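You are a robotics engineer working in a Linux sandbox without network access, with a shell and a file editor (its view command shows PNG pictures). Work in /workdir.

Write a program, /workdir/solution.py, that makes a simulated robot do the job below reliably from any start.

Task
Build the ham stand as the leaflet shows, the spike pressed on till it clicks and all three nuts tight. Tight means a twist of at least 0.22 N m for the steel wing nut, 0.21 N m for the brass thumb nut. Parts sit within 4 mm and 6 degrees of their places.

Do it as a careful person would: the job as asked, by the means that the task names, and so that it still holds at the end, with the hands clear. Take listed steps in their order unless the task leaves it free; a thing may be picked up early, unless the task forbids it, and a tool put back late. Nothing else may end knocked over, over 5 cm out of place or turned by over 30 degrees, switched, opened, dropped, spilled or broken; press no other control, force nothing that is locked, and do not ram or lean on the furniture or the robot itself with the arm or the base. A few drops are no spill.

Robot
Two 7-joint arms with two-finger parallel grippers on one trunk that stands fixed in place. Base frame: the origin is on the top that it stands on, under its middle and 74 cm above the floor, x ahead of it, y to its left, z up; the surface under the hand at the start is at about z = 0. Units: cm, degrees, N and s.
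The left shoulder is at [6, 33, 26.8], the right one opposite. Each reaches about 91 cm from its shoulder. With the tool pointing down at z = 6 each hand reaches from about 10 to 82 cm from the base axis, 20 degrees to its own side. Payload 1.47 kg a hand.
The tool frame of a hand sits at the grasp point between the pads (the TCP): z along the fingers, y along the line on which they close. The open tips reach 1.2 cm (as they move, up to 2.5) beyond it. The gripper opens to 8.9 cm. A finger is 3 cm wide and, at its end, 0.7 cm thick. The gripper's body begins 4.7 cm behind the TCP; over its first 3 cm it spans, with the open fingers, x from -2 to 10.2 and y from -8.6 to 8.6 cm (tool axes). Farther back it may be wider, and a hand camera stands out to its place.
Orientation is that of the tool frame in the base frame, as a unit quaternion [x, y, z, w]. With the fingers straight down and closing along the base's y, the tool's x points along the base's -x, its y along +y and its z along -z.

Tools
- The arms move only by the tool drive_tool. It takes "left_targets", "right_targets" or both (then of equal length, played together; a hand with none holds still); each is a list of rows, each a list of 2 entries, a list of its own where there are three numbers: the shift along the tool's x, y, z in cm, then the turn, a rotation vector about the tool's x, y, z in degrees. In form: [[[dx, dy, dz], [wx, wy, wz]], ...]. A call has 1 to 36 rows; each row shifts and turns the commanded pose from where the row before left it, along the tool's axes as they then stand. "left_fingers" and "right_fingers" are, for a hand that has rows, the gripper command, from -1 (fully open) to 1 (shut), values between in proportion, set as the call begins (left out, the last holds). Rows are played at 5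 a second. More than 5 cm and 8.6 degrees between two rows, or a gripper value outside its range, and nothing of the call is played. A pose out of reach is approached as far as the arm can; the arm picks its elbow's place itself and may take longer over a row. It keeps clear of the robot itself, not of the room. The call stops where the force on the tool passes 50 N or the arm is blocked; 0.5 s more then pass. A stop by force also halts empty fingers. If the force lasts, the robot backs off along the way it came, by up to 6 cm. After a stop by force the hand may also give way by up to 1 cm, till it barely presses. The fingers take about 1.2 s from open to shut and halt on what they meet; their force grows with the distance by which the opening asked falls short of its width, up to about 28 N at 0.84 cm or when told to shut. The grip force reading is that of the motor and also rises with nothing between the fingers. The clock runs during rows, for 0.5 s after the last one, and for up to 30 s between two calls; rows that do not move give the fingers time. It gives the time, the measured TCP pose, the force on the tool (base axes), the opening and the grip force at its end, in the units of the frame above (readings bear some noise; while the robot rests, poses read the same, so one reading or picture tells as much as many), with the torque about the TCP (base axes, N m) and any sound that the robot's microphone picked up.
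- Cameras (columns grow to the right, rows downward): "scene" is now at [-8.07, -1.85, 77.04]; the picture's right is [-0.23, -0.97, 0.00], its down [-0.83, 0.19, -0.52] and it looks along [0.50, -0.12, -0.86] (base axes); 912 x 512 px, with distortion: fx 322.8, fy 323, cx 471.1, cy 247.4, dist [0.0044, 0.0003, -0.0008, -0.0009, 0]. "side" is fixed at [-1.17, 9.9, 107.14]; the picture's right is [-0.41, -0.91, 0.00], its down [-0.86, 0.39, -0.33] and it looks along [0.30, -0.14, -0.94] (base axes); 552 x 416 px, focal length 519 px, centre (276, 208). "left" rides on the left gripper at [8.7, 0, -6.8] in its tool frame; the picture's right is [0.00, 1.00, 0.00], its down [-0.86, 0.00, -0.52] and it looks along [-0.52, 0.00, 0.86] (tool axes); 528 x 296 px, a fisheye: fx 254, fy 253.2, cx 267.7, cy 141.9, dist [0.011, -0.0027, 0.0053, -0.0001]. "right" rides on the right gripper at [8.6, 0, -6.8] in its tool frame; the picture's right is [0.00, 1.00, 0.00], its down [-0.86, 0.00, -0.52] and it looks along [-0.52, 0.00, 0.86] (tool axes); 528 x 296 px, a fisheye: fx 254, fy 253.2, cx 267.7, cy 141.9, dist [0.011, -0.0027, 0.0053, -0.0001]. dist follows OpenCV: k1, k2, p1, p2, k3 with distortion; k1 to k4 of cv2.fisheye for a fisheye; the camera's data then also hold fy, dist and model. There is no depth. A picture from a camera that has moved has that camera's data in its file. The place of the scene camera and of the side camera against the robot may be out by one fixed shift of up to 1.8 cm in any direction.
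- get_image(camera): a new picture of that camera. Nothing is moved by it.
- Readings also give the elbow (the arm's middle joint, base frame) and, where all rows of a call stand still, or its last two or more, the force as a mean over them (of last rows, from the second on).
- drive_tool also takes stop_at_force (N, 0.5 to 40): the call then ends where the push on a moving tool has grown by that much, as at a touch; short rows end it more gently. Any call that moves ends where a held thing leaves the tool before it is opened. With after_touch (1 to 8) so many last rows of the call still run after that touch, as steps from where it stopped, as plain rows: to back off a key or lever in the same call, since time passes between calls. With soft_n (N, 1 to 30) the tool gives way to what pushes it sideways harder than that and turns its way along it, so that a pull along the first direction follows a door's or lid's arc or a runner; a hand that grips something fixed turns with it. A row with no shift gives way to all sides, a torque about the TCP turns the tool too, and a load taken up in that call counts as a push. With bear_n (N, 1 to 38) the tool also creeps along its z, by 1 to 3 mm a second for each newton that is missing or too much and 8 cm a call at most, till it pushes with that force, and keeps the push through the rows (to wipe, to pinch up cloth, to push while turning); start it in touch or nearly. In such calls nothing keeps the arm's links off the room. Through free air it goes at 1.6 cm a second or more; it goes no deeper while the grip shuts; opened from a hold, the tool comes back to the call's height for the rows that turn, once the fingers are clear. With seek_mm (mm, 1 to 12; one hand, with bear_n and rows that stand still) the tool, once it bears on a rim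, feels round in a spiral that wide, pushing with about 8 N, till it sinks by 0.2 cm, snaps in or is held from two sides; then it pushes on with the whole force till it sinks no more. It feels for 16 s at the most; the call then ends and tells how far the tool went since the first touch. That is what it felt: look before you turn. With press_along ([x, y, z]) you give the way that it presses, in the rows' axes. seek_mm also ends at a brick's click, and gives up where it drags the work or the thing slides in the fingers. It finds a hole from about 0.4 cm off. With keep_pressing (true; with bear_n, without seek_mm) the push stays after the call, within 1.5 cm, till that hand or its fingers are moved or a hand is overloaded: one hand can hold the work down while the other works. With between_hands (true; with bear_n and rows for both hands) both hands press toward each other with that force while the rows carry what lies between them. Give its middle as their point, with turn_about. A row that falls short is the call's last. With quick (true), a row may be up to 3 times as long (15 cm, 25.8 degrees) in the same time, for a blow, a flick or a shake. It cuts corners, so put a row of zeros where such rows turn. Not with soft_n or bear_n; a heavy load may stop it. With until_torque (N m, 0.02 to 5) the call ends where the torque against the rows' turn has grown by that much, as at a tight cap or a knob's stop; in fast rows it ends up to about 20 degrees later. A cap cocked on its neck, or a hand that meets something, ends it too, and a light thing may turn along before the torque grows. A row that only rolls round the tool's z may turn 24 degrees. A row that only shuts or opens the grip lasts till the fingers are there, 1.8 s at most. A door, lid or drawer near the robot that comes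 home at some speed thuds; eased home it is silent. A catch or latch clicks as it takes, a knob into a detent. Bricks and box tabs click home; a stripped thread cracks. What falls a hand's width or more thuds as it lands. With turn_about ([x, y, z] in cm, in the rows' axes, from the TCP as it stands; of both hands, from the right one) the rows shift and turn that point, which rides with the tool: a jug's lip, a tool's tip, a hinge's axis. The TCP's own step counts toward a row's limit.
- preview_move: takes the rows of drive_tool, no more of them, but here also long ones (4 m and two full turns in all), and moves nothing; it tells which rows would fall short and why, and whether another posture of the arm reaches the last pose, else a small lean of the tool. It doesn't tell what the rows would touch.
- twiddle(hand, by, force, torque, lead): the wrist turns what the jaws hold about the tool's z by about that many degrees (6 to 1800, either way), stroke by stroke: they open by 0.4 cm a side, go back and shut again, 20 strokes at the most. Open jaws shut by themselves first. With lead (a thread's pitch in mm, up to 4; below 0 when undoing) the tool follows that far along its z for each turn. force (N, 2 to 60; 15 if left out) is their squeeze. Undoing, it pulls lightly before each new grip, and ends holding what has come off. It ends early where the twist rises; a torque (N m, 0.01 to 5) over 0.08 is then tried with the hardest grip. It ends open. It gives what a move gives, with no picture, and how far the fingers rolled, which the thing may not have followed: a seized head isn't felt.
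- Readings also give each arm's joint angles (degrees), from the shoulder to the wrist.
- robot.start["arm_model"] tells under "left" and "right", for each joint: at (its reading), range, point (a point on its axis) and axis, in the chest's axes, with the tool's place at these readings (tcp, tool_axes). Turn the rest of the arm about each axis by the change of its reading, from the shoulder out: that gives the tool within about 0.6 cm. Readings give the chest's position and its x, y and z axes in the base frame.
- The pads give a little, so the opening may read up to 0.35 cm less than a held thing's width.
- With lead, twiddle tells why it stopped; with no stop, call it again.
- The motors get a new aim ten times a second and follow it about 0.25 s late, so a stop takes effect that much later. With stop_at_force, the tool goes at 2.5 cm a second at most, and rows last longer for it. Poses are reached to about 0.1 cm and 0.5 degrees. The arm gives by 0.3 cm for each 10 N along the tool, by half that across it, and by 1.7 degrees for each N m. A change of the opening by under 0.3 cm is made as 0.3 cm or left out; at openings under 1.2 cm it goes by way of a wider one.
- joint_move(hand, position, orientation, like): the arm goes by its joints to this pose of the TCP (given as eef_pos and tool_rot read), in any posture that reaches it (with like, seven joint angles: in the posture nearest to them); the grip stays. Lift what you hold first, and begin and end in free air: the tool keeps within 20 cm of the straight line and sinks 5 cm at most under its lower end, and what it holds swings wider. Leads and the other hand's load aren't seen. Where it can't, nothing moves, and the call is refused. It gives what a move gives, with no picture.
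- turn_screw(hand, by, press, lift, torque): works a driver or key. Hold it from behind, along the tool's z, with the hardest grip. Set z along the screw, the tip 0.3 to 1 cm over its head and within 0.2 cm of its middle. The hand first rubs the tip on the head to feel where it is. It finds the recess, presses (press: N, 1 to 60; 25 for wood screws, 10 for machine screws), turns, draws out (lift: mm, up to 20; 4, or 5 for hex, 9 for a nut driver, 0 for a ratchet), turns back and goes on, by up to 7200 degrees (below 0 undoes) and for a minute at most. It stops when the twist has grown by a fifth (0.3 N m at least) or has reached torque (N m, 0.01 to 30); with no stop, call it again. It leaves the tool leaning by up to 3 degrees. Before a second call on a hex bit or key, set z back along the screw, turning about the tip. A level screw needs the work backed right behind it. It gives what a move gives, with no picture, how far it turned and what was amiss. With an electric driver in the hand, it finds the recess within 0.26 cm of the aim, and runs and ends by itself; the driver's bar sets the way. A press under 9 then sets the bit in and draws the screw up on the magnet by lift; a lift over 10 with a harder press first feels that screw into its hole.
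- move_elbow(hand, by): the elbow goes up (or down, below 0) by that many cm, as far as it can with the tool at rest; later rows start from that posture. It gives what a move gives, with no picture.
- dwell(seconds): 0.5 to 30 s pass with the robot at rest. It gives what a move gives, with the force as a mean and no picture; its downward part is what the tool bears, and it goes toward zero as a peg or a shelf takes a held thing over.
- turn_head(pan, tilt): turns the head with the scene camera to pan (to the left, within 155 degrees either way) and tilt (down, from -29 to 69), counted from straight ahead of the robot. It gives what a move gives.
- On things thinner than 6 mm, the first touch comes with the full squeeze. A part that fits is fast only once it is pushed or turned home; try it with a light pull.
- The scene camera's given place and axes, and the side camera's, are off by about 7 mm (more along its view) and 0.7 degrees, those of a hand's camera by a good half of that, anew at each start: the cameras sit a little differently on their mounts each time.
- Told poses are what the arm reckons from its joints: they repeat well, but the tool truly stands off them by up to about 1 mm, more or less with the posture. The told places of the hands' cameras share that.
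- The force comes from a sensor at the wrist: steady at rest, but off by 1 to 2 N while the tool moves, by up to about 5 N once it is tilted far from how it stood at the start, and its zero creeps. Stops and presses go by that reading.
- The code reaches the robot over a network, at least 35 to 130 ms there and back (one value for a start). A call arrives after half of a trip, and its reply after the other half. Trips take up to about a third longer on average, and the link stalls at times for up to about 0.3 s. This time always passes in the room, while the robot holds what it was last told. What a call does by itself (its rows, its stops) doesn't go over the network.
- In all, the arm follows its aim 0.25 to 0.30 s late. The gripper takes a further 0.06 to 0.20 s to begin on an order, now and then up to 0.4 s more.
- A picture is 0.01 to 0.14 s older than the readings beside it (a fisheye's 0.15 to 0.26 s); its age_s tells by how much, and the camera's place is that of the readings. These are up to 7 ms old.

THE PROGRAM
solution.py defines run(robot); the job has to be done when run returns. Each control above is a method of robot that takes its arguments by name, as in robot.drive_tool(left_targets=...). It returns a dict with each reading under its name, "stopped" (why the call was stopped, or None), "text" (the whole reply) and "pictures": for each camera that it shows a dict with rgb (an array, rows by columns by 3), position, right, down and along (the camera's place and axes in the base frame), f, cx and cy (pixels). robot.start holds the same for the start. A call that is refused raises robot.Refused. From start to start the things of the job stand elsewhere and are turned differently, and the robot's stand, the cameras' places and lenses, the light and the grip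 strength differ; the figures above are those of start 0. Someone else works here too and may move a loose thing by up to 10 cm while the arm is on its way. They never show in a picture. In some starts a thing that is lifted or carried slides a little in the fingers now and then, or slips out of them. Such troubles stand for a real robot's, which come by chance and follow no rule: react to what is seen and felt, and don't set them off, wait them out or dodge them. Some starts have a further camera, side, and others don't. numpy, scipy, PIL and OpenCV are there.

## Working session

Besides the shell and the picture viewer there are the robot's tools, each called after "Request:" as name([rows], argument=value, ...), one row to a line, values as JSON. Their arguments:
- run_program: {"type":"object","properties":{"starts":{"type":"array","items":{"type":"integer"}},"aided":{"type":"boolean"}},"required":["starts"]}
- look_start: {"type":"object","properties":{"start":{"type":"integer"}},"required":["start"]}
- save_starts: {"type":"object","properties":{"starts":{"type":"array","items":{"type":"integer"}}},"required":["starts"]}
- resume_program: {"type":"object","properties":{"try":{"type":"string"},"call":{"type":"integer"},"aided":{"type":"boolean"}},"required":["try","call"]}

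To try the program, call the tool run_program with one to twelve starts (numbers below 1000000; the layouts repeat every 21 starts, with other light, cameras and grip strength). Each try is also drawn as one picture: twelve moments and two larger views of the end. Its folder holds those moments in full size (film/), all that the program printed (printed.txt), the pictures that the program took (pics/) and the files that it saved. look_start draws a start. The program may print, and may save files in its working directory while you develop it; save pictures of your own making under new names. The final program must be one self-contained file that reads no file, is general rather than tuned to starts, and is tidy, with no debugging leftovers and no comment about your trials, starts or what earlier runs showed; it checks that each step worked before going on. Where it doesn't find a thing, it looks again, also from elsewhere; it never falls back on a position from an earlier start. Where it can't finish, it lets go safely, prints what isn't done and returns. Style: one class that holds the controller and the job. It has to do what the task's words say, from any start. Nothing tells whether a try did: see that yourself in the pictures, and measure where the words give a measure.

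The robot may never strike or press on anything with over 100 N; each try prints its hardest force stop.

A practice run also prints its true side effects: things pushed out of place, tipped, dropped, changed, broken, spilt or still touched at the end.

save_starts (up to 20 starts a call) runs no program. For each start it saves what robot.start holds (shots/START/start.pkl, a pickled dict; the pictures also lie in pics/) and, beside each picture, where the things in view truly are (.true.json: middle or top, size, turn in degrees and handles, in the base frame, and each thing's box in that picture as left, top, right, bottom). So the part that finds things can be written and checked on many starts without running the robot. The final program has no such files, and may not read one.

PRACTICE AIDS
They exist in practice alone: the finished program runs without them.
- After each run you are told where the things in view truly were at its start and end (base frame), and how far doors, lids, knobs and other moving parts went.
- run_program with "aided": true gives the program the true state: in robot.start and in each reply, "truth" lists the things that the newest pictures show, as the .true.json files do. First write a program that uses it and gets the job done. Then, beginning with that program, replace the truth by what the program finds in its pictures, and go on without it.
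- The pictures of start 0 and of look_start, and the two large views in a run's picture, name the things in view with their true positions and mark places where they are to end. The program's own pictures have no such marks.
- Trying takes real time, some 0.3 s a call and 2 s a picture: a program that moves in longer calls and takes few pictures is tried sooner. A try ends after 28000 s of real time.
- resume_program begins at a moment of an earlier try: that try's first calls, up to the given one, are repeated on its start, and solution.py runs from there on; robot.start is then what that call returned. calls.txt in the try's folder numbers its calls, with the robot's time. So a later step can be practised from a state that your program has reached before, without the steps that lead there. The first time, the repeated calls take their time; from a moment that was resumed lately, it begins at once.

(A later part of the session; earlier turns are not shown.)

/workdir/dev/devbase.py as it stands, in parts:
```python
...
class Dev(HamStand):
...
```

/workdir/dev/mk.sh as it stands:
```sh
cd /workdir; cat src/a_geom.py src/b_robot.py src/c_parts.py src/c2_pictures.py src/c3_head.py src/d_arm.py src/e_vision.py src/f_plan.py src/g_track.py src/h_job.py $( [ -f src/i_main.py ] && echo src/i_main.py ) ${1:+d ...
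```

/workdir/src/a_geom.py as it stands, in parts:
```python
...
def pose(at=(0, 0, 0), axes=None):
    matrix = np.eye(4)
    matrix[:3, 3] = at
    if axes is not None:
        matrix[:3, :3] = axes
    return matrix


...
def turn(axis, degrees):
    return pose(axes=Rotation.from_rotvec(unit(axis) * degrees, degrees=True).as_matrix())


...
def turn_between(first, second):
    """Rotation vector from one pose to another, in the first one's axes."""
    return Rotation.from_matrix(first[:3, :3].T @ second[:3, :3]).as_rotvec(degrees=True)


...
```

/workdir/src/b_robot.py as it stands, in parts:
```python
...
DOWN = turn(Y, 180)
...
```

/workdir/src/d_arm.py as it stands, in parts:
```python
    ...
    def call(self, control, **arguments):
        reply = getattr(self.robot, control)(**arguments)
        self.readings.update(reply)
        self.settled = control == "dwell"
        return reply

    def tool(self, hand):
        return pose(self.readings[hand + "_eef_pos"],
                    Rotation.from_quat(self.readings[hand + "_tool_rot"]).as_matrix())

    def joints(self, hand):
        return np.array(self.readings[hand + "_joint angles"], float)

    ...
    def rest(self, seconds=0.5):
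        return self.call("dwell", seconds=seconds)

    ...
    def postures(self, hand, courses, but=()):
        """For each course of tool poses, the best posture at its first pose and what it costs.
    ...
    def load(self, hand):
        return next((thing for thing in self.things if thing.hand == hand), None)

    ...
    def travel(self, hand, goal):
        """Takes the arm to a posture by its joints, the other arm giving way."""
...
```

```bash
cd /workdir && grep -n "try spike" runs/021_start12/log.txt; awk '/try spike/{f=1} f{print; if(++c>24) exit}' runs/021_start12/log.txt | grep -v "dwell\|  at" | sed 's/"[a-z]* joints allow[^"]*",\?//; s/; the commanded pose now lies[^"]*//' | cut -c1-260; awk '/try brass thumb nut 0 0.2/{f=1} f{print; if(++c>12) exit}' runs/021_start12/log.txt | grep -v "dwell" | sed 's/"[a-z]* joints allow[^"]*",\?//; s/; the commanded pose now lies[^"]*//' | cut -c1-360; grep twiddle runs/021_start12/log.txt | cut -c1-400
```

```text
169:   # >try spike 0 0
   # >try spike 0 0
129 t=164.8 drive_tool {'left_targets': '2x[[0.04, 0.0, 0.21], [0.02, 0.06, -0.18]]', 'stop_at_force': 4} -> [18.24, 12.0, 8.44] [0.4, -0.3, 0.3] [0.02, 0.06, -0.02] 0.0 []
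130 t=165.6 drive_tool {'left_targets': '1x[[-0.01, -0.02, 0.23], [0.22, -0.43, 0.21]]', 'stop_at_force': 4} -> [18.26, 11.98, 8.25] [0.0, -0.1, 0.2] [0.01, 0.02, 0.0] 0.0 []
131 t=166.4 drive_tool {'left_targets': '1x[[0.0, 0.0, 0.29], [0.03, 0.12, 0.21]]', 'stop_at_force': 4} -> [18.27, 11.99, 7.94] [-0.2, -0.3, 0.2] [0.04, -0.01, 0.0] 0.0 []
132 t=167.2 drive_tool {'left_targets': '1x[[0.01, -0.0, 0.23], [0.03, 0.13, -0.25]]', 'stop_at_force': 4} -> [18.26, 11.98, 7.74] [-0.2, -0.2, 0.2] [0.02, -0.02, 0.0] 0.0 []
133 t=169.8 drive_tool {'left_targets': '10x[[0, 0, 0], [0, 0, 0]]', 'bear_n': 8, 'soft_n': 2, 'press_along': [0.0, -0.0, 1.0]} -> [18.26, 11.92, 6.76] [-1.2, 0.1, 9.7] [0.05, 0.08, -0.01] 0.0 []
   # >soft [ 0.1  -0.02  0.15] [-0.08 -0.63  0.21] F[-1.2  0.1  9.7] 2.6 []
   # [cp low1 call 133]
134 t=171.7 drive_tool {'left_targets': '1x[[0, 0, 0], [0, 0, 0]]', 'left_fingers': 0.2800899887514061} -> [18.25, 11.94, 6.76] [0.0, -0.1, 0.3] [0.02, 0.01, 0.0] 3.19 []
135 t=173.3 drive_tool {'left_targets': '5x[[0.0, 0.0, -1.4], [0.0, 0.0, 0.0]]'} -> [18.15, 12.02, 13.41] [-0.2, -0.2, 0.1] [0.03, 0.0, -0.01] 3.19 []
137 t=None get_image {'camera': 'left'} ->  
138 t=175.9 drive_tool {'left_targets': '1x[[0, 0, 0], [0, 0, 0]]', 'left_fingers': 1.0} -> [18.15, 12.02, 13.38] [-0.1, -0.3, 0.2] [0.04, 0.0, -0.01] 0.0 []
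139 t=176.9 drive_tool {'left_targets': '2x[[0.21, -0.06, 1.75], [0.0, 0.0, 0.0]]'} -> [17.76, 11.83, 9.91] [-0.3, -0.2, 0.2] [0.03, -0.02, 0.0] 0.0 []
141 t=None get_image {'camera': 'left'} ->  
142 t=181.3 drive_tool {'left_targets': '13x[[0.0, 0.0, 0.08], [0.0, 0.0, 0.0]]', 'stop_at_force': 3} -> [17.76, 11.86, 8.83] [0.3, -0.1, 0.2] [0.01, 0.06, -0.01] 0.0 []
   # > touch False [-0.02  0.07 -0.46]
143 t=188.7 drive_tool {'left_targets': '34x[[0.0, 0.0, 0.06], [0.0, 0.0, 0.0]]', 'stop_at_force': 38} -> [17.79, 11.85, 6.81] [-0.3, -0.1, 0.1] [0.01, -0.03, 0.0] 0.0 []
   # > press [ 0.01  0.06 -2.48] [-0.3 -0.1  0.1] ['time: 188.7']
   # >try brass thumb nut 0 0.2
197 t=245.8 drive_tool {'left_targets': '1x[[0.12, -0.07, -0.02], [0.04, -4.3, 0.31]]', 'stop_at_force': 4} -> [19.59, 5.09, 8.72] [-0.1, -0.1, -0.6] [0.01, -0.01, -0.01] 2.96 []
   # >  at [0.04 0.21 1.94] [-0.38  0.29 -0.17] F[-0.1 -0.1 -0.6]
198 t=246.8 drive_tool {'left_targets': '2x[[-0.0, 0.03, 0.17], [0.23, 0.03, -0.11]]', 'stop_at_force': 4} -> [19.46, 5.17, 8.29] [0.1, -0.1, -0.5] [0.0, 0.03, 0.0] 2.96 []
   # >  at [-0.06  0.13  1.51] [ 0.07  0.1  -0.19] F[ 0.1 -0.1 -0.5]
199 t=247.6 drive_tool {'left_targets': '1x[[0.02, -0.09, 0.16], [-0.03, 0.13, -0.19]]', 'stop_at_force': 4} -> [19.59, 5.13, 8.18] [0.1, -0.3, -0.6] [0.02, 0.03, 0.01] 2.96 []
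   # >  at [0.04 0.23 1.4 ] [-0.09 -0.36  0.38] F[ 0.1 -0.3 -0.6]
200 t=248.6 drive_tool {'left_targets': '2x[[0.01, 0.02, 0.15], [-0.03, -0.18, 0.19]]', 'stop_at_force': 4} -> [19.56, 5.17, 7.84] [0.0, -0.2, -0.3] [0.02, 0.01, 0.01] 2.96 []
   # >  at [-0.03  0.22  1.06] [ 0.07  0.1  -0.19] F[ 0.  -0.2 -0.3]
201 t=249.6 drive_tool {'left_targets': '10x[[0, 0, 0], [0, 0, 0]]', 'bear_n': 8, 'soft_n': 2, 'press_along': [0.09, -0.0, 1.0]} -> [19.52, 5.16, 7.72] [3.1, -0.2, -0.5] [0.06, -0.01, 0.01] 2.96 [ 'stops so far: 1, the hardest at 50 N', 'stopped in row 2 (left hand): the force on the tool passed its limit at 50 N (the readings are from after the stop); the c
   # >soft [-0.04  0.16  0.94] [-0.33  0.18 -0.1 ] F[ 3.1 -0.2 -0.5] 1.0 ['stops so far: 1, the hardest at 50 N', 'stopped in row 2 (left hand): the force on the tool passed its limit a']
202 t=250.8 drive_tool {'left_targets': '3x[[-0.0, 0.05, -0.46], [0.12, -0.0, -0.05]]'} -> [19.28, 5.1, 9.07] [0.1, -0.2, -0.4] [0.01, 0.01, 0.0] 2.96 [ 'stops so far: 1, the hardest at 50 N']
226 t=330.4 twiddle {'hand': 'left', 'by': 1800, 'lead': 1.25, 'torque': 0.3} -> [19.14, 5.62, 8.38] [0.0, -0.1, 0.7] [0.03, 0.02, 0.0] 0.0 ['stops so far: 1, the hardest at 50 N', 'fingers rolled: 608.0', 'strokes: 5', 'stopped: the grip shut on nothing']
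229 t=333.6 twiddle {'hand': 'left', 'by': 1800, 'lead': 1.25, 'torque': 0.3} -> [19.14, 5.62, 8.38] [0.1, -0.1, 0.5] [0.01, 0.02, 0.0] 0.0 ['stops so far: 1, the hardest at 50 N', 'fingers rolled: 0.0', 'strokes: 0', 'stopped: the jaws are shut, and hold nothing']
```

```bash
cd /workdir && cat > dev/x2.py <<'E'
def run(robot):
    j=Dev(robot); h='right'
    q,c=j.postures(h,[[pose((28,-12,22))@turn(Z,70)@DOWN]]); j.travel(h,q[0]); j.rest()
    out=[]
    def step(tag,d,n=1,**kw):
        T=j.tool(h); r=j.call('drive_tool',right_targets=[[(T[:3,:3].T@np.array(d,float)).tolist(),[0,0,0]]]*n,**kw)
        a=(j.tool(h),j.joints(h)); j.rest(); out.append((tag,np.array(d)*n,a,(j.tool(h),j.joints(h))))
    step('0',[0,0,0])
    for d in ([.02,0,0],[-.02,0,0],[0,.02,0],[0,-.02,0]):
        for k in range(16): step('a',d)
    for k in range(24): step('z',[0,0,-.05])
    for k in range(12): step('Z',[0,0,-.25])
    for k in range(12): step('U',[0,0,.25])
    for k in range(8): step('M',[0,0,-.1],5)
    for k in range(4): step('N',[0,0,.5],2); step('N',[0,0,-.5],2)
    pickle.dump(out,open('out.pkl','wb'))
E
bash dev/mk.sh x2.py
```

```text
(no output)
```

Request:
run_program(starts=[7])

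```text
start 7: the program ran to its end; ended at 258 s after 261 calls; force stops 0; side effects: none; picture: runs/022_start7/film.png
truly, at the start (base frame, cm): ham stand board middle [27.2, 0.0, 2.2], turned -90.0 degrees; wooden upright middle [38.1, -28.3, 12.2], turned 1.0 degrees; dark brace middle [29.2, -31.7, 4.6], turned -71.0 degrees; steel spacer middle [43.5, -24.0, 2.2], turned 4.0 degrees; dark brace middle [46.5, -36.6, 4.6], turned -107.0 degrees; steel spacer middle [18.9, -27.7, 2.2], turned 121.0 degrees; hoof saddle middle [43.3, 20.4, 1.5], turned -135.0 degrees; clamp bar middle [39.0, 34.7, 0.8], turned 56.0 degrees; red drip cup middle [20.8, 49.8, 1.7], turned -109.0 degrees; black cradle middle [23.6, 31.2, 2.3], turned 168.0 degrees; steel wing nut middle [44.4, 0.4, 0.9], turned 136.0 degrees; steel wing nut middle [30.9, -44.4, 0.9], turned 61.0 degrees; brass thumb nut middle [55.4, 34.1, 0.9], turned 145.0 degrees; blunt spike middle [44.1, 47.0, 0.8], turned -74.0 degrees; leaflet middle [63.1, 7.9, 13.3], turned -87.0 degrees
truly, at the end (base frame, cm): ham stand board middle [27.2, 0.0, 2.2], turned -90.0 degrees; wooden upright middle [38.1, -28.3, 12.2], turned 1.0 degrees; dark brace middle [29.2, -31.7, 4.6], turned -71.0 degrees; steel spacer middle [43.5, -24.0, 2.2], turned 4.0 degrees; dark brace middle [46.5, -36.6, 4.6], turned -107.0 degrees; steel spacer middle [18.9, -27.7, 2.2], turned 121.0 degrees; hoof saddle middle [43.3, 20.4, 1.5], turned -135.0 degrees; clamp bar middle [39.0, 34.7, 0.8], turned 56.0 degrees; red drip cup middle [20.8, 49.8, 1.7], turned -109.0 degrees; black cradle middle [23.6, 31.2, 2.3], turned 168.0 degrees; steel wing nut middle [44.4, 0.4, 0.9], turned 136.0 degrees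; steel wing nut middle [30.9, -44.4, 0.9], turned 61.0 degrees; brass thumb nut middle [55.4, 34.1, 0.9], turned 145.0 degrees; blunt spike middle [44.1, 47.0, 0.8], turned -74.0 degrees; leaflet middle [63.1, 7.9, 13.3], turned -87.0 degrees
```

```bash
cd /workdir/dev && cat > t5.py <<'E'
from off import *
o=pickle.load(open('../runs/022_start7/out.pkl','rb'))
T0=o[0][3][0]; cmd=T0[:3,3].copy(); pj=o[0][3][1]
for k,(tag,d,a,b) in enumerate(o):
    cmd+=d
    if k<34 or 64<k<100 and k%2 or k>=113: print(tag,(cmd-T0[:3,3]),'err',b[0][:3,3]-cmd,'' if np.abs(a[0]-b[0]).max()<.011 else 'late',b[1]-pj)
    pj=b[1]
E
python3 t5.py | sed 's/  */ /g'
```

```text
0 [0. 0. 0.] err [0. 0. 0.] [0. 0. 0. 0. 0. 0. 0.]
a [0.02 0. 0. ] err [-0.02 0. 0. ] [0. 0. 0. 0. 0. 0. 0.]
a [0.04 0. 0. ] err [-0.04 0. 0. ] [0. 0. 0. 0. 0. 0. 0.]
a [0.06 0. 0. ] err [ 0.03 0.01 -0.02] [ 0. 0.2 -0.1 -0.1 0. 0. -0.1]
a [0.08 0. 0. ] err [ 0.01 0.01 -0.02] [0. 0. 0. 0. 0. 0. 0.]
a [0.1 0. 0. ] err [-0.01 0.01 -0.02] [0. 0. 0. 0. 0. 0. 0.]
a [0.12 0. 0. ] err [-0.03 0.01 -0.02] [0. 0. 0. 0. 0. 0. 0.]
a [0.14 0. 0. ] err [-0.05 0.01 -0.02] [0. 0. 0. 0. 0. 0. 0.]
a [0.16 0. 0. ] err [0.04 0.01 0. ] [-0.1 0.2 0. -0.1 0. -0.1 0. ]
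a [0.18 0. 0. ] err [0.03 0.01 0. ] [0. 0. 0. 0. 0. 0. 0.]
a [0.2 0. 0. ] err [0. 0.01 0. ] [0. 0. 0. 0. 0. 0. 0.]
a [0.22 0. 0. ] err [-0.01 0.01 0. ] [0. 0. 0. 0. 0. 0. 0.]
a [0.24 0. 0. ] err [ 0.05 0.03 -0.01] [ 0. 0.2 -0.1 -0.2 -0.1 -0.1 -0.1]
a [0.26 0. 0. ] err [ 0.04 0.03 -0.01] [0. 0. 0. 0. 0. 0. 0.]
a [0.28 0. 0. ] err [ 0.02 0.03 -0.01] [0. 0. 0. 0. 0. 0. 0.]
a [0.3 0. 0. ] err [ 0. 0.03 -0.01] [0. 0. 0. 0. 0. 0. 0.]
a [0.32 0. 0. ] err [-0.02 0.03 -0.01] [0. 0. 0. 0. 0. 0. 0.]
a [0.3 0. 0. ] err [ 0. 0.03 -0.01] [0. 0. 0. 0. 0. 0. 0.]
a [0.28 0. 0. ] err [ 0.01 0.03 -0.01] [0. 0. 0. 0. 0. 0. 0.]
a [0.26 0. 0. ] err [ 0.03 0.03 -0.01] [0. 0. 0. 0. 0. 0. 0.]
a [0.24 0. 0. ] err [ 0.05 0.03 -0.01] [0. 0. 0. 0. 0. 0. 0.]
a [0.22 0. 0. ] err [ 0.07 0.03 -0.01] [0. 0. 0. 0. 0. 0. 0.]
a [0.2 0. 0. ] err [-0.02 0.02 -0.02] [ 0. -0.2 0.1 0.2 0.1 0.1 0. ]
a [0.18 0. 0. ] err [ 0. 0.02 -0.02] [0. 0. 0. 0. 0. 0. 0.]
a [0.16 0. 0. ] err [ 0.02 0.02 -0.02] [0. 0. 0. 0. 0. 0. 0.]
a [0.14 0. 0. ] err [ 0.04 0.02 -0.02] [0. 0. 0. 0. 0. 0. 0.]
a [0.12 0. 0. ] err [-0.02 0.02 -0.04] [ 0. -0.2 0.1 0.1 0. 0. 0.1]
a [0.1 0. 0. ] err [ 0. 0.02 -0.04] [0. 0. 0. 0. 0. 0. 0.]
a [0.08 0. 0. ] err [ 0.02 0.02 -0.04] [0. 0. 0. 0. 0. 0. 0.]
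a [0.06 0. 0. ] err [ 0.04 0.02 -0.04] [0. 0. 0. 0. 0. 0. 0.]
a [0.04 0. 0. ] err [ 0.06 0.02 -0.04] [0. 0. 0. 0. 0. 0. 0.]
a [0.02 0. 0. ] err [-0.01 0. -0.03] [ 0. -0.2 0. 0.1 0.1 0.1 0.1]
a [0. 0. 0.] err [ 0.01 0. -0.03] [0. 0. 0. 0. 0. 0. 0.]
a [0. 0.02 0. ] err [ 0.01 -0.02 -0.03] [0. 0. 0. 0. 0. 0. 0.]
z [ 0. 0. -0.05] err [ 0.02 -0.02 0.01] [0. 0. 0. 0. 0. 0. 0.]
z [ 0. 0. -0.15] err [ 0.01 -0.01 -0.01] [0. 0. 0. 0. 0. 0. 0.]
z [ 0. 0. -0.25] err [ 0.01 0.01 -0.01] [0. 0. 0. 0. 0. 0. 0.]
z [ 0. 0. -0.35] err [0. 0.01 0.01] [0. 0. 0. 0. 0. 0. 0.]
z [ 0. 0. -0.45] err [ 0.02 0.01 -0.02] [0. 0. 0. 0. 0. 0. 0.]
z [ 0. 0. -0.55] err [-0.01 -0.01 -0.02] [ 0. 0.1 0. 0.1 0. -0.2 0. ]
z [ 0. 0. -0.65] err [ 0. -0.01 0.01] [ 0. 0.1 0. 0.2 0. -0.2 0. ]
z [ 0. 0. -0.75] err [ 0.03 -0.04 -0.06] [-0.1 0. 0. 0.1 0. -0.2 0. ]
z [ 0. 0. -0.85] err [ 0.02 0. -0.04] [ 0. 0.1 0. 0.1 0. -0.2 0. ]
z [ 0. 0. -0.95] err [ 0.01 -0.02 -0.03] [ 0. 0. 0. 0.2 0. -0.2 0. ]
z [ 0. 0. -1.05] err [ 0. -0.02 -0.05] [ 0. 0.1 0. 0.1 0. -0.2 -0.1]
z [ 0. 0. -1.15] err [ 0.01 -0.02 -0.05] [ 0. 0.1 0. 0.1 0. -0.2 0. ]
Z [ 0. 0. -1.45] err [ 0.02 -0.01 0.03] [ 0. 0.1 0. 0.3 0. -0.4 0. ]
Z [ 0. 0. -1.95] err [ 0.01 -0.02 0.04] [ 0. 0.1 0. 0.3 0. -0.4 0. ]
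Z [ 0. 0. -2.45] err [ 0.06 -0.01 0.02] [ 0. 0.1 0. 0.2 0. -0.4 0. ]
Z [ 0. 0. -2.95] err [ 0. 0.03 -0.01] late [ 0. 0.3 0.1 0.3 0. -0.6 0. ]
Z [ 0. 0. -3.45] err [-0.01 0. 0.03] late [-0.1 0.1 0.1 0.3 0. -0.5 0. ]
Z [ 0. 0. -3.95] err [-0.01 0.01 0.02] [-0.1 0.2 0. 0.3 0. -0.4 0. ]
M [ 0. 0. -1.7] err [-0.01 -0.02 -0.01] late [ 0. 0.3 0.1 0.6 0. -0.9 0. ]
M [ 0. 0. -2.2] err [ 0.03 -0.01 -0.07] [-0.1 0.5 0.1 0.6 0.1 -1.1 0. ]
M [ 0. 0. -2.7] err [ 0.04 0.02 -0.02] late [ 0. 0.3 0.1 0.6 0.1 -0.9 0. ]
M [ 0. 0. -3.2] err [0.01 0. 0.01] [ 1.6 0.3 -1.5 0.6 -0.9 -0.9 0.7]
M [ 0. 0. -3.7] err [-0.01 0. 0.01] [-0.1 0.5 0.1 0.6 0. -1. 0. ]
M [ 0. 0. -4.2] err [ 0.05 0.01 -0.06] [-0.1 0.5 0.1 0.5 0.1 -1.2 0. ]
M [ 0. 0. -4.7] err [0.02 0.02 0. ] late [ 0. 0.4 0.1 0.5 0. -0.9 0. ]
M [ 0. 0. -5.2] err [-0.01 -0.01 -0.04] late [-0.1 0.4 0.1 0.7 0.1 -1. -0.1]
N [ 0. 0. -4.2] err [ 0.03 -0.02 -0.02] late [-0.2 -0.9 0. -1.2 0. 2. 0. ]
N [ 0. 0. -5.2] err [ 0.01 0.03 -0.05] late [-0.1 1. 0.3 1.1 0.1 -2.1 -0.1]
N [ 0. 0. -4.2] err [ 0.01 0.02 -0.03] late [-0.1 -1. 0. -1. 0.1 2.1 0. ]
N [ 0. 0. -5.2] err [-0.01 -0.01 0.03] late [-0.2 0.8 0.2 1.1 0.1 -1.9 -0.1]
N [ 0. 0. -4.2] err [-0.01 -0.02 -0.03] [-0.1 -0.8 0.1 -1.1 0. 1.9 -0.1]
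N [ 0. 0. -5.2] err [ 0. -0.02 0.01] [-0.1 0.9 0.1 1.1 0.1 -1.9 0. ]
N [ 0. 0. -4.2] err [-0.01 0.01 -0.07] late [-0.1 -0.9 0.1 -1.1 0.1 1.9 -0.1]
N [ 0. 0. -5.2] err [-0.01 0.02 -0.03] [-0.2 0.9 0.2 1.1 0.1 -2. 0. ]
```

```bash
cd /workdir/dev && cat > t5.py <<'E'
from off import *
o=pickle.load(open('../runs/022_start7/out.pkl','rb'))
T0=o[0][3][0]; cmd=T0[:3,3].copy(); S={}
for k,(tag,d,a,b) in enumerate(o):
    cmd+=d
    S.setdefault(tag,[]).append(np.r_[b[0][:3,3]-cmd,T0[:3,:3]@turn_between(T0,b[0]),(a[0]-b[0])[:3,3]])
np.set_printoptions(precision=3)
for t,v in S.items(): v=np.array(v); print(t,'mean',v.mean(0),'\n   sd',v.std(0))
print(np.array(S['Z'])[:,:6])
E
python3 t5.py | sed 's/  */ /g'; sed -n '150,156p' ../runs/022_start7/log.txt | cut -c1-200
```

```text
0 mean [0. 0. 0. 0. 0. 0. 0. 0. 0.] 
 sd [0. 0. 0. 0. 0. 0. 0. 0. 0.]
a mean [-0.005 0.009 -0.027 0. 0. 0. -0.001 0.002 0. ] 
 sd [0.03 0.026 0.015 0. 0. 0. 0.006 0.015 0.003]
z mean [ 0.01 -0.009 -0.015 0. 0. 0. -0. -0.001 -0.006] 
 sd [0.011 0.015 0.033 0. 0. 0. 0.003 0.004 0.007]
Z mean [ 0.004 0.003 -0.002 0. 0. 0. 0.002 -0.006 -0.011] 
 sd [0.028 0.015 0.037 0. 0. 0. 0.012 0.014 0.014]
U mean [ 0.001 -0.017 -0.016 0. 0. 0. 0.001 0.002 -0.006] 
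 sd [0.026 0.012 0.03 0. 0. 0. 0.01 0.009 0.043]
M mean [ 0.015 0.001 -0.022 0. 0. 0. -0.001 -0.001 -0.015] 
 sd [0.022 0.014 0.029 0. 0. 0. 0.008 0.003 0.009]
N mean [ 0.001 0.001 -0.024 0. 0. 0. 0.004 -0.005 0.005] 
 sd [0.014 0.02 0.03 0. 0. 0. 0.01 0.013 0.027]
[[ 0.02 -0.01 0.03 0. 0. 0. ]
 [ 0.01 0. -0.04 0. 0. 0. ]
 [ 0.01 -0.02 0.04 0. 0. 0. ]
 [ 0.05 0. -0.04 0. 0. 0. ]
 [ 0.06 -0.01 0.02 0. 0. 0. ]
 [-0.04 -0.01 0.03 0. 0. 0. ]
 [ 0. 0.03 -0.01 0. 0. 0. ]
 [ 0. 0.03 0.02 0. 0. 0. ]
 [-0.01 0. 0.03 0. 0. 0. ]
 [-0.01 0.01 -0.05 0. 0. 0. ]
 [-0.01 0.01 0.02 0. 0. 0. ]
 [-0.03 0. -0.07 0. 0. 0. ]]
150 t=145.7 drive_tool {'right_targets': '1x[[-0.0, 0.0, 0.05], [0.0, 0.0, 0.0]]'} -> [28.02, -11.97, 21.55] [-0.2, -0.3, 0.0] [0.05, -0.03, -0.01] 8.87 ["right joints allow a turn about the tool's z 
151 t=146.7 dwell {'seconds': 0.5} ->  []
152 t=147.6 drive_tool {'right_targets': '1x[[-0.0, 0.0, 0.05], [0.0, 0.0, 0.0]]'} -> [28.02, -11.97, 21.55] [-0.2, -0.3, 0.1] [0.04, -0.04, 0.0] 8.87 ["right joints allow a turn about the tool's z of
153 t=148.6 dwell {'seconds': 0.5} ->  []
154 t=149.4 drive_tool {'right_targets': '1x[[-0.0, 0.0, 0.05], [0.0, 0.0, 0.0]]'} -> [27.99, -12.0, 21.44] [-0.1, -0.3, 0.1] [0.06, -0.02, 0.0] 8.87 ["right joints allow a turn about the tool's z of:
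155 t=150.5 dwell {'seconds': 0.5} ->  []
156 t=151.3 drive_tool {'right_targets': '1x[[-0.0, 0.0, 0.05], [0.0, 0.0, 0.0]]'} -> [27.99, -11.99, 21.45] [-0.1, -0.3, 0.1] [0.05, -0.03, 0.0] 8.87 ["right joints allow a turn about the tool's z of
```

```bash
cd /workdir && grep "#" runs/021_start18/log.txt | grep -v "  at\|\[cp" | awk '/confirm spacer/{f=1} f' | cut -c6-120 | sed 's/  */ /g' | head -64;  grep "#" runs/021_start12/log.txt | grep -i "spike\|gripped\|set down" | cut -c6-120 | sed 's/  */ /g' | head -12
```

```text
 confirm spacer 0.88 0.72 1.00 [0.09 0.01 0.03] [ 0.03 -0.06 7.34]
 confirm spacer 0.96 0.71 1.00 [0.02 0.06 0.03] [ 0.03 0.06 -10.11]
 gripped 1.79 1.8 27.6 [-0.8 0.1 -0.2]
 held spacer 0.94 0.16 0.95 [-0.04 0.05 -0.06] [ 0.3 -0.31 -0.02]
 confirm upright 0.81 0.85 0.87 [ 0.07 0.09 -0.01] [0.33 0.28 0.43]
 held spacer 0.98 0.53 1.00 [ 0.01 -0.03 0.03] [-0.02 -0.19 -0. ]
 confirm upright 0.87 0.88 0.87 [ 0.03 -0.07 0.02] [ 0.14 -0.12 0.02]
 held spacer 1.00 0.59 1.00 [ 0.01 0.02 -0.02] [ 0.03 0.05 -0.01]
 aimed [ 0.03 -0.04 -0.01] [ 0.1 -0.21 0.01]
 confirm upright 0.79 0.86 0.87 [-0.02 0.01 -0. ] [-0.09 0.01 -0.12]
 held spacer 1.00 0.56 1.00 [ 0. -0.01 0.01] [-0.03 -0.06 0. ]
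>try spacer 0 0
>soft [0.05 0.02 3.17] [ 0.27 -0.18 0.12] F[ 0. 0.6 -0.7] 2.7 []
 confirm spacer 0.89 0.64 1.00 [ 0.03 -0.06 0.03] [ 0.03 -0.09 10.28]
 confirm spacer 0.84 0.75 1.00 [-0.01 -0.05 0.03] [ 0.05 -0. -12.51]
 gripped 1.76 1.8 27.7 [-0.7 0.5 -0.2]
 held spacer 1.00 0.58 0.95 [-0.04 0. -0.03] [-0.21 -0.46 -0. ]
 confirm upright 0.76 0.79 0.92 [-0.04 -0.1 -0.04] [-0.18 -0.23 0.15]
 held spacer 0.96 0.57 0.91 [-0. 0.04 -0.04] [ 0.27 0.01 -0. ]
 confirm upright 0.80 0.80 0.92 [0.03 0.05 0.01] [-0.06 0.09 -0.04]
 held spacer 0.99 0.57 0.91 [ 0. 0.03 -0. ] [-0.13 -0.09 -0.01]
 aimed [-0.04 0. -0.05] [0.06 0.08 0.18]
 confirm upright 0.81 0.80 0.92 [-0.03 0.02 0.02] [-0.08 0.14 -0.31]
 held spacer 0.99 0.55 0.91 [ 0.01 -0. -0. ] [-0.06 0.09 -0.01]
>try spacer 0 0
>soft [ 0.01 -0.04 3.22] [ 0.08 0.03 -0.51] F[-0.3 0.7 -0.9] 2.7 []
 confirm clamp bar 0.96 0.94 1.00 [ 0.01 0.04 -0.03] [-0.05 0.02 -0.48]
 confirm clamp bar 0.04 0.00 0.95 [-0.83 0.12 0. ] [ 0.01 0.01 -18.41]
 gripped 0.0 2.8 20.7 [-0.7 0.2 -0.2]
 held clamp bar 0.00 0.00 0.35 [-0. -0. 0.] [-0. 0. -0.]
 confirm upright 0.87 0.00 0.00 [ 0.01 0.08 -0. ] [0.44 0.12 0.04]
 held clamp bar 0.15 0.08 0.35 [ 0.01 -0.04 -0.05] [-0.07 1.22 -0.24]
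 confirm upright 0.69 0.59 0.08 [0.04 0.05 0. ] [0.12 0.2 0.23]
 held clamp bar 0.17 0.11 0.35 [-0.08 -0.05 -0.02] [-0.08 -0.22 -0.33]
 aimed [-0.08 -0.02 0.03] [ 0.09 -0.02 -0.38]
 confirm upright 0.86 0.55 0.08 [ 0.02 -0.07 0.01] [ 0.19 -0.21 -0.02]
 held clamp bar 0.16 0.08 0.35 [0.01 0.01 0.01] [0.02 0.16 0.07]
>try clamp bar 0 0
>soft [ 0.02 0.06 -1.24] [-0.05 0.1 0.1 ] F[-0.4 0.1 -0.2] 2.6 []
 confirm wing nut 0.76 0.99 1.00 [ 0.16 0.24 -0.03] [ 0.07 -0.01 0.05]
 confirm wing nut 0.86 0.93 1.00 [-0.02 -0.11 0.03] [ 1.24 0.05 -0.07]
 gripped 4.2 4.18 27.6 [-0.5 0.3 -0.2]
 held wing nut 0.87 0.00 0.00 [-0.02 -0.01 -0.07] [-0.08 0.07 0.03]
 held wing nut 0.84 0.75 1.00 [ 0.03 0.05 -0.02] [-0.08 0.55 0.06]
 set down True -0.09045614308451794
 confirm wing nut 0.78 0.71 1.00 [-0.1 -0.28 -0.02] [0.01 0.04 1.11]
 confirm wing nut 0.87 0.73 1.00 [-0.03 -0.02 -0.01] [-0.03 0.01 1.04]
 confirm wing nut 0.81 0.71 1.00 [-0.01 0.01 0. ] [-0. -0.03 0.41]
 gripped 4.17 4.18 27.5 [-0.8 0.2 0.3]
 held wing nut 0.91 0.52 1.00 [-0.14 0.07 -0.08] [-0.01 -0.5 0.03]
 held wing nut 0.91 0.68 1.00 [-0.01 -0.04 -0.01] [0.04 0.21 0.02]
 set down True 0.0009540278346824153
 confirm wing nut 0.80 0.76 1.00 [-0.02 -0.06 -0. ] [-0.01 -0.02 -0.26]
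 confirm wing nut 0.82 0.74 1.00 [-0. -0.01 -0.01] [ 0.01 0.02 -0.57]
 confirm wing nut 0.90 0.62 1.00 [ 0.01 -0. -0.01] [0.01 0.01 0.69]
 gripped 1.68 1.72 27.9 [-0.4 0. -0.1]
 held wing nut 0.87 0.25 0.89 [-0.05 0.01 0.04] [-0.2 -0.34 -0.04]
 held wing nut 0.81 0.45 0.89 [-0.06 0.03 0.01] [0.09 0.12 0.08]
 set down True -0.03414302538837265
 confirm wing nut 0.81 0.72 1.00 [ 0.01 0.03 -0. ] [-0.01 -0.03 0.04]
 confirm wing nut 0.78 0.72 1.00 [-0.04 0.05 -0. ] [-0. -0.03 0.05]
 confirm wing nut 0.83 0.60 1.00 [-0.02 0. 0. ] [-0.02 -0.03 0.29]
 gripped 1.71 1.72 28.1 [-0.2 0.2 0.4]
 held wing nut 0.79 0.46 0.89 [-0.04 -0. 0.03] [-0.19 -0.39 -0.03]
 gripped 4.99 4.96 27.6 [0.1 0.5 0.1]
 confirm spike 0.63 0.84 1.00 [ 0.02 -0.11 -0.02] [-2.05 0.01 -0. ]
 confirm spike 0.01 0.00 1.00 [0.04 0.16 0. ] [5.74 0. 0. ]
 gripped 0.0 1.6 21.0 [-0.2 -0.2 0. ]
 held spike 0.00 0.00 0.00 [-0. 0. 0.] [-0. 0. -0.]
 held spike 0.00 0.00 0.00 [ 0. 0. -0.] [ 0. -0. 0.]
 set down False -0.41325994204890104
 confirm spike 0.02 0.00 1.00 [ 0.35 -0.52 0. ] [ 0. -0. 0.14]
 confirm spike 0.03 0.00 1.00 [ 0.15 -0.16 -0. ] [ 0. -0. -0.52]
 confirm spike 0.03 0.00 1.00 [-0.3 0.02 0. ] [0. 0. 1.01]
 gripped 0.0 1.6 22.2 [-0.1 -0.5 0.3]
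 held spike 0.00 0.00 0.00 [-0. 0. -0.] [-0. 0. -0.]
```

```bash
cd /workdir && grep -h "gripped" runs/020_start{7,9,13,18}/log.txt | awk '$4==5.5' ; grep -h -i "heard\|snap\|click" runs/01*/log.txt runs/02*/log.txt | sed 's/.*\] [0-9.]* \[//' | cut -c1-200 | sort | uniq -c | sort -rn | head -8; grep -h "preview" runs/*/log.txt | cut -c1-330 | awk 'NR%40==1' | head -5; grep -h REFUSED runs/*/log.txt | cut -c1-250 | head
```

```text
   #   gripped 5.47 5.5 17.4 [ 0.  -0.1  0.1]
   #   gripped 5.47 5.5 17.6 [ 0.2  0.3 -0.2]
   #   gripped 5.48 5.5 18.5 [-0.8  0.2  1.9]
   #   gripped 5.43 5.5 18.1 [-0.2  0.9  3. ]
      1 "left joints allow a turn about the tool's z of: [80.0, -350.0]", 'heard: snap']
```

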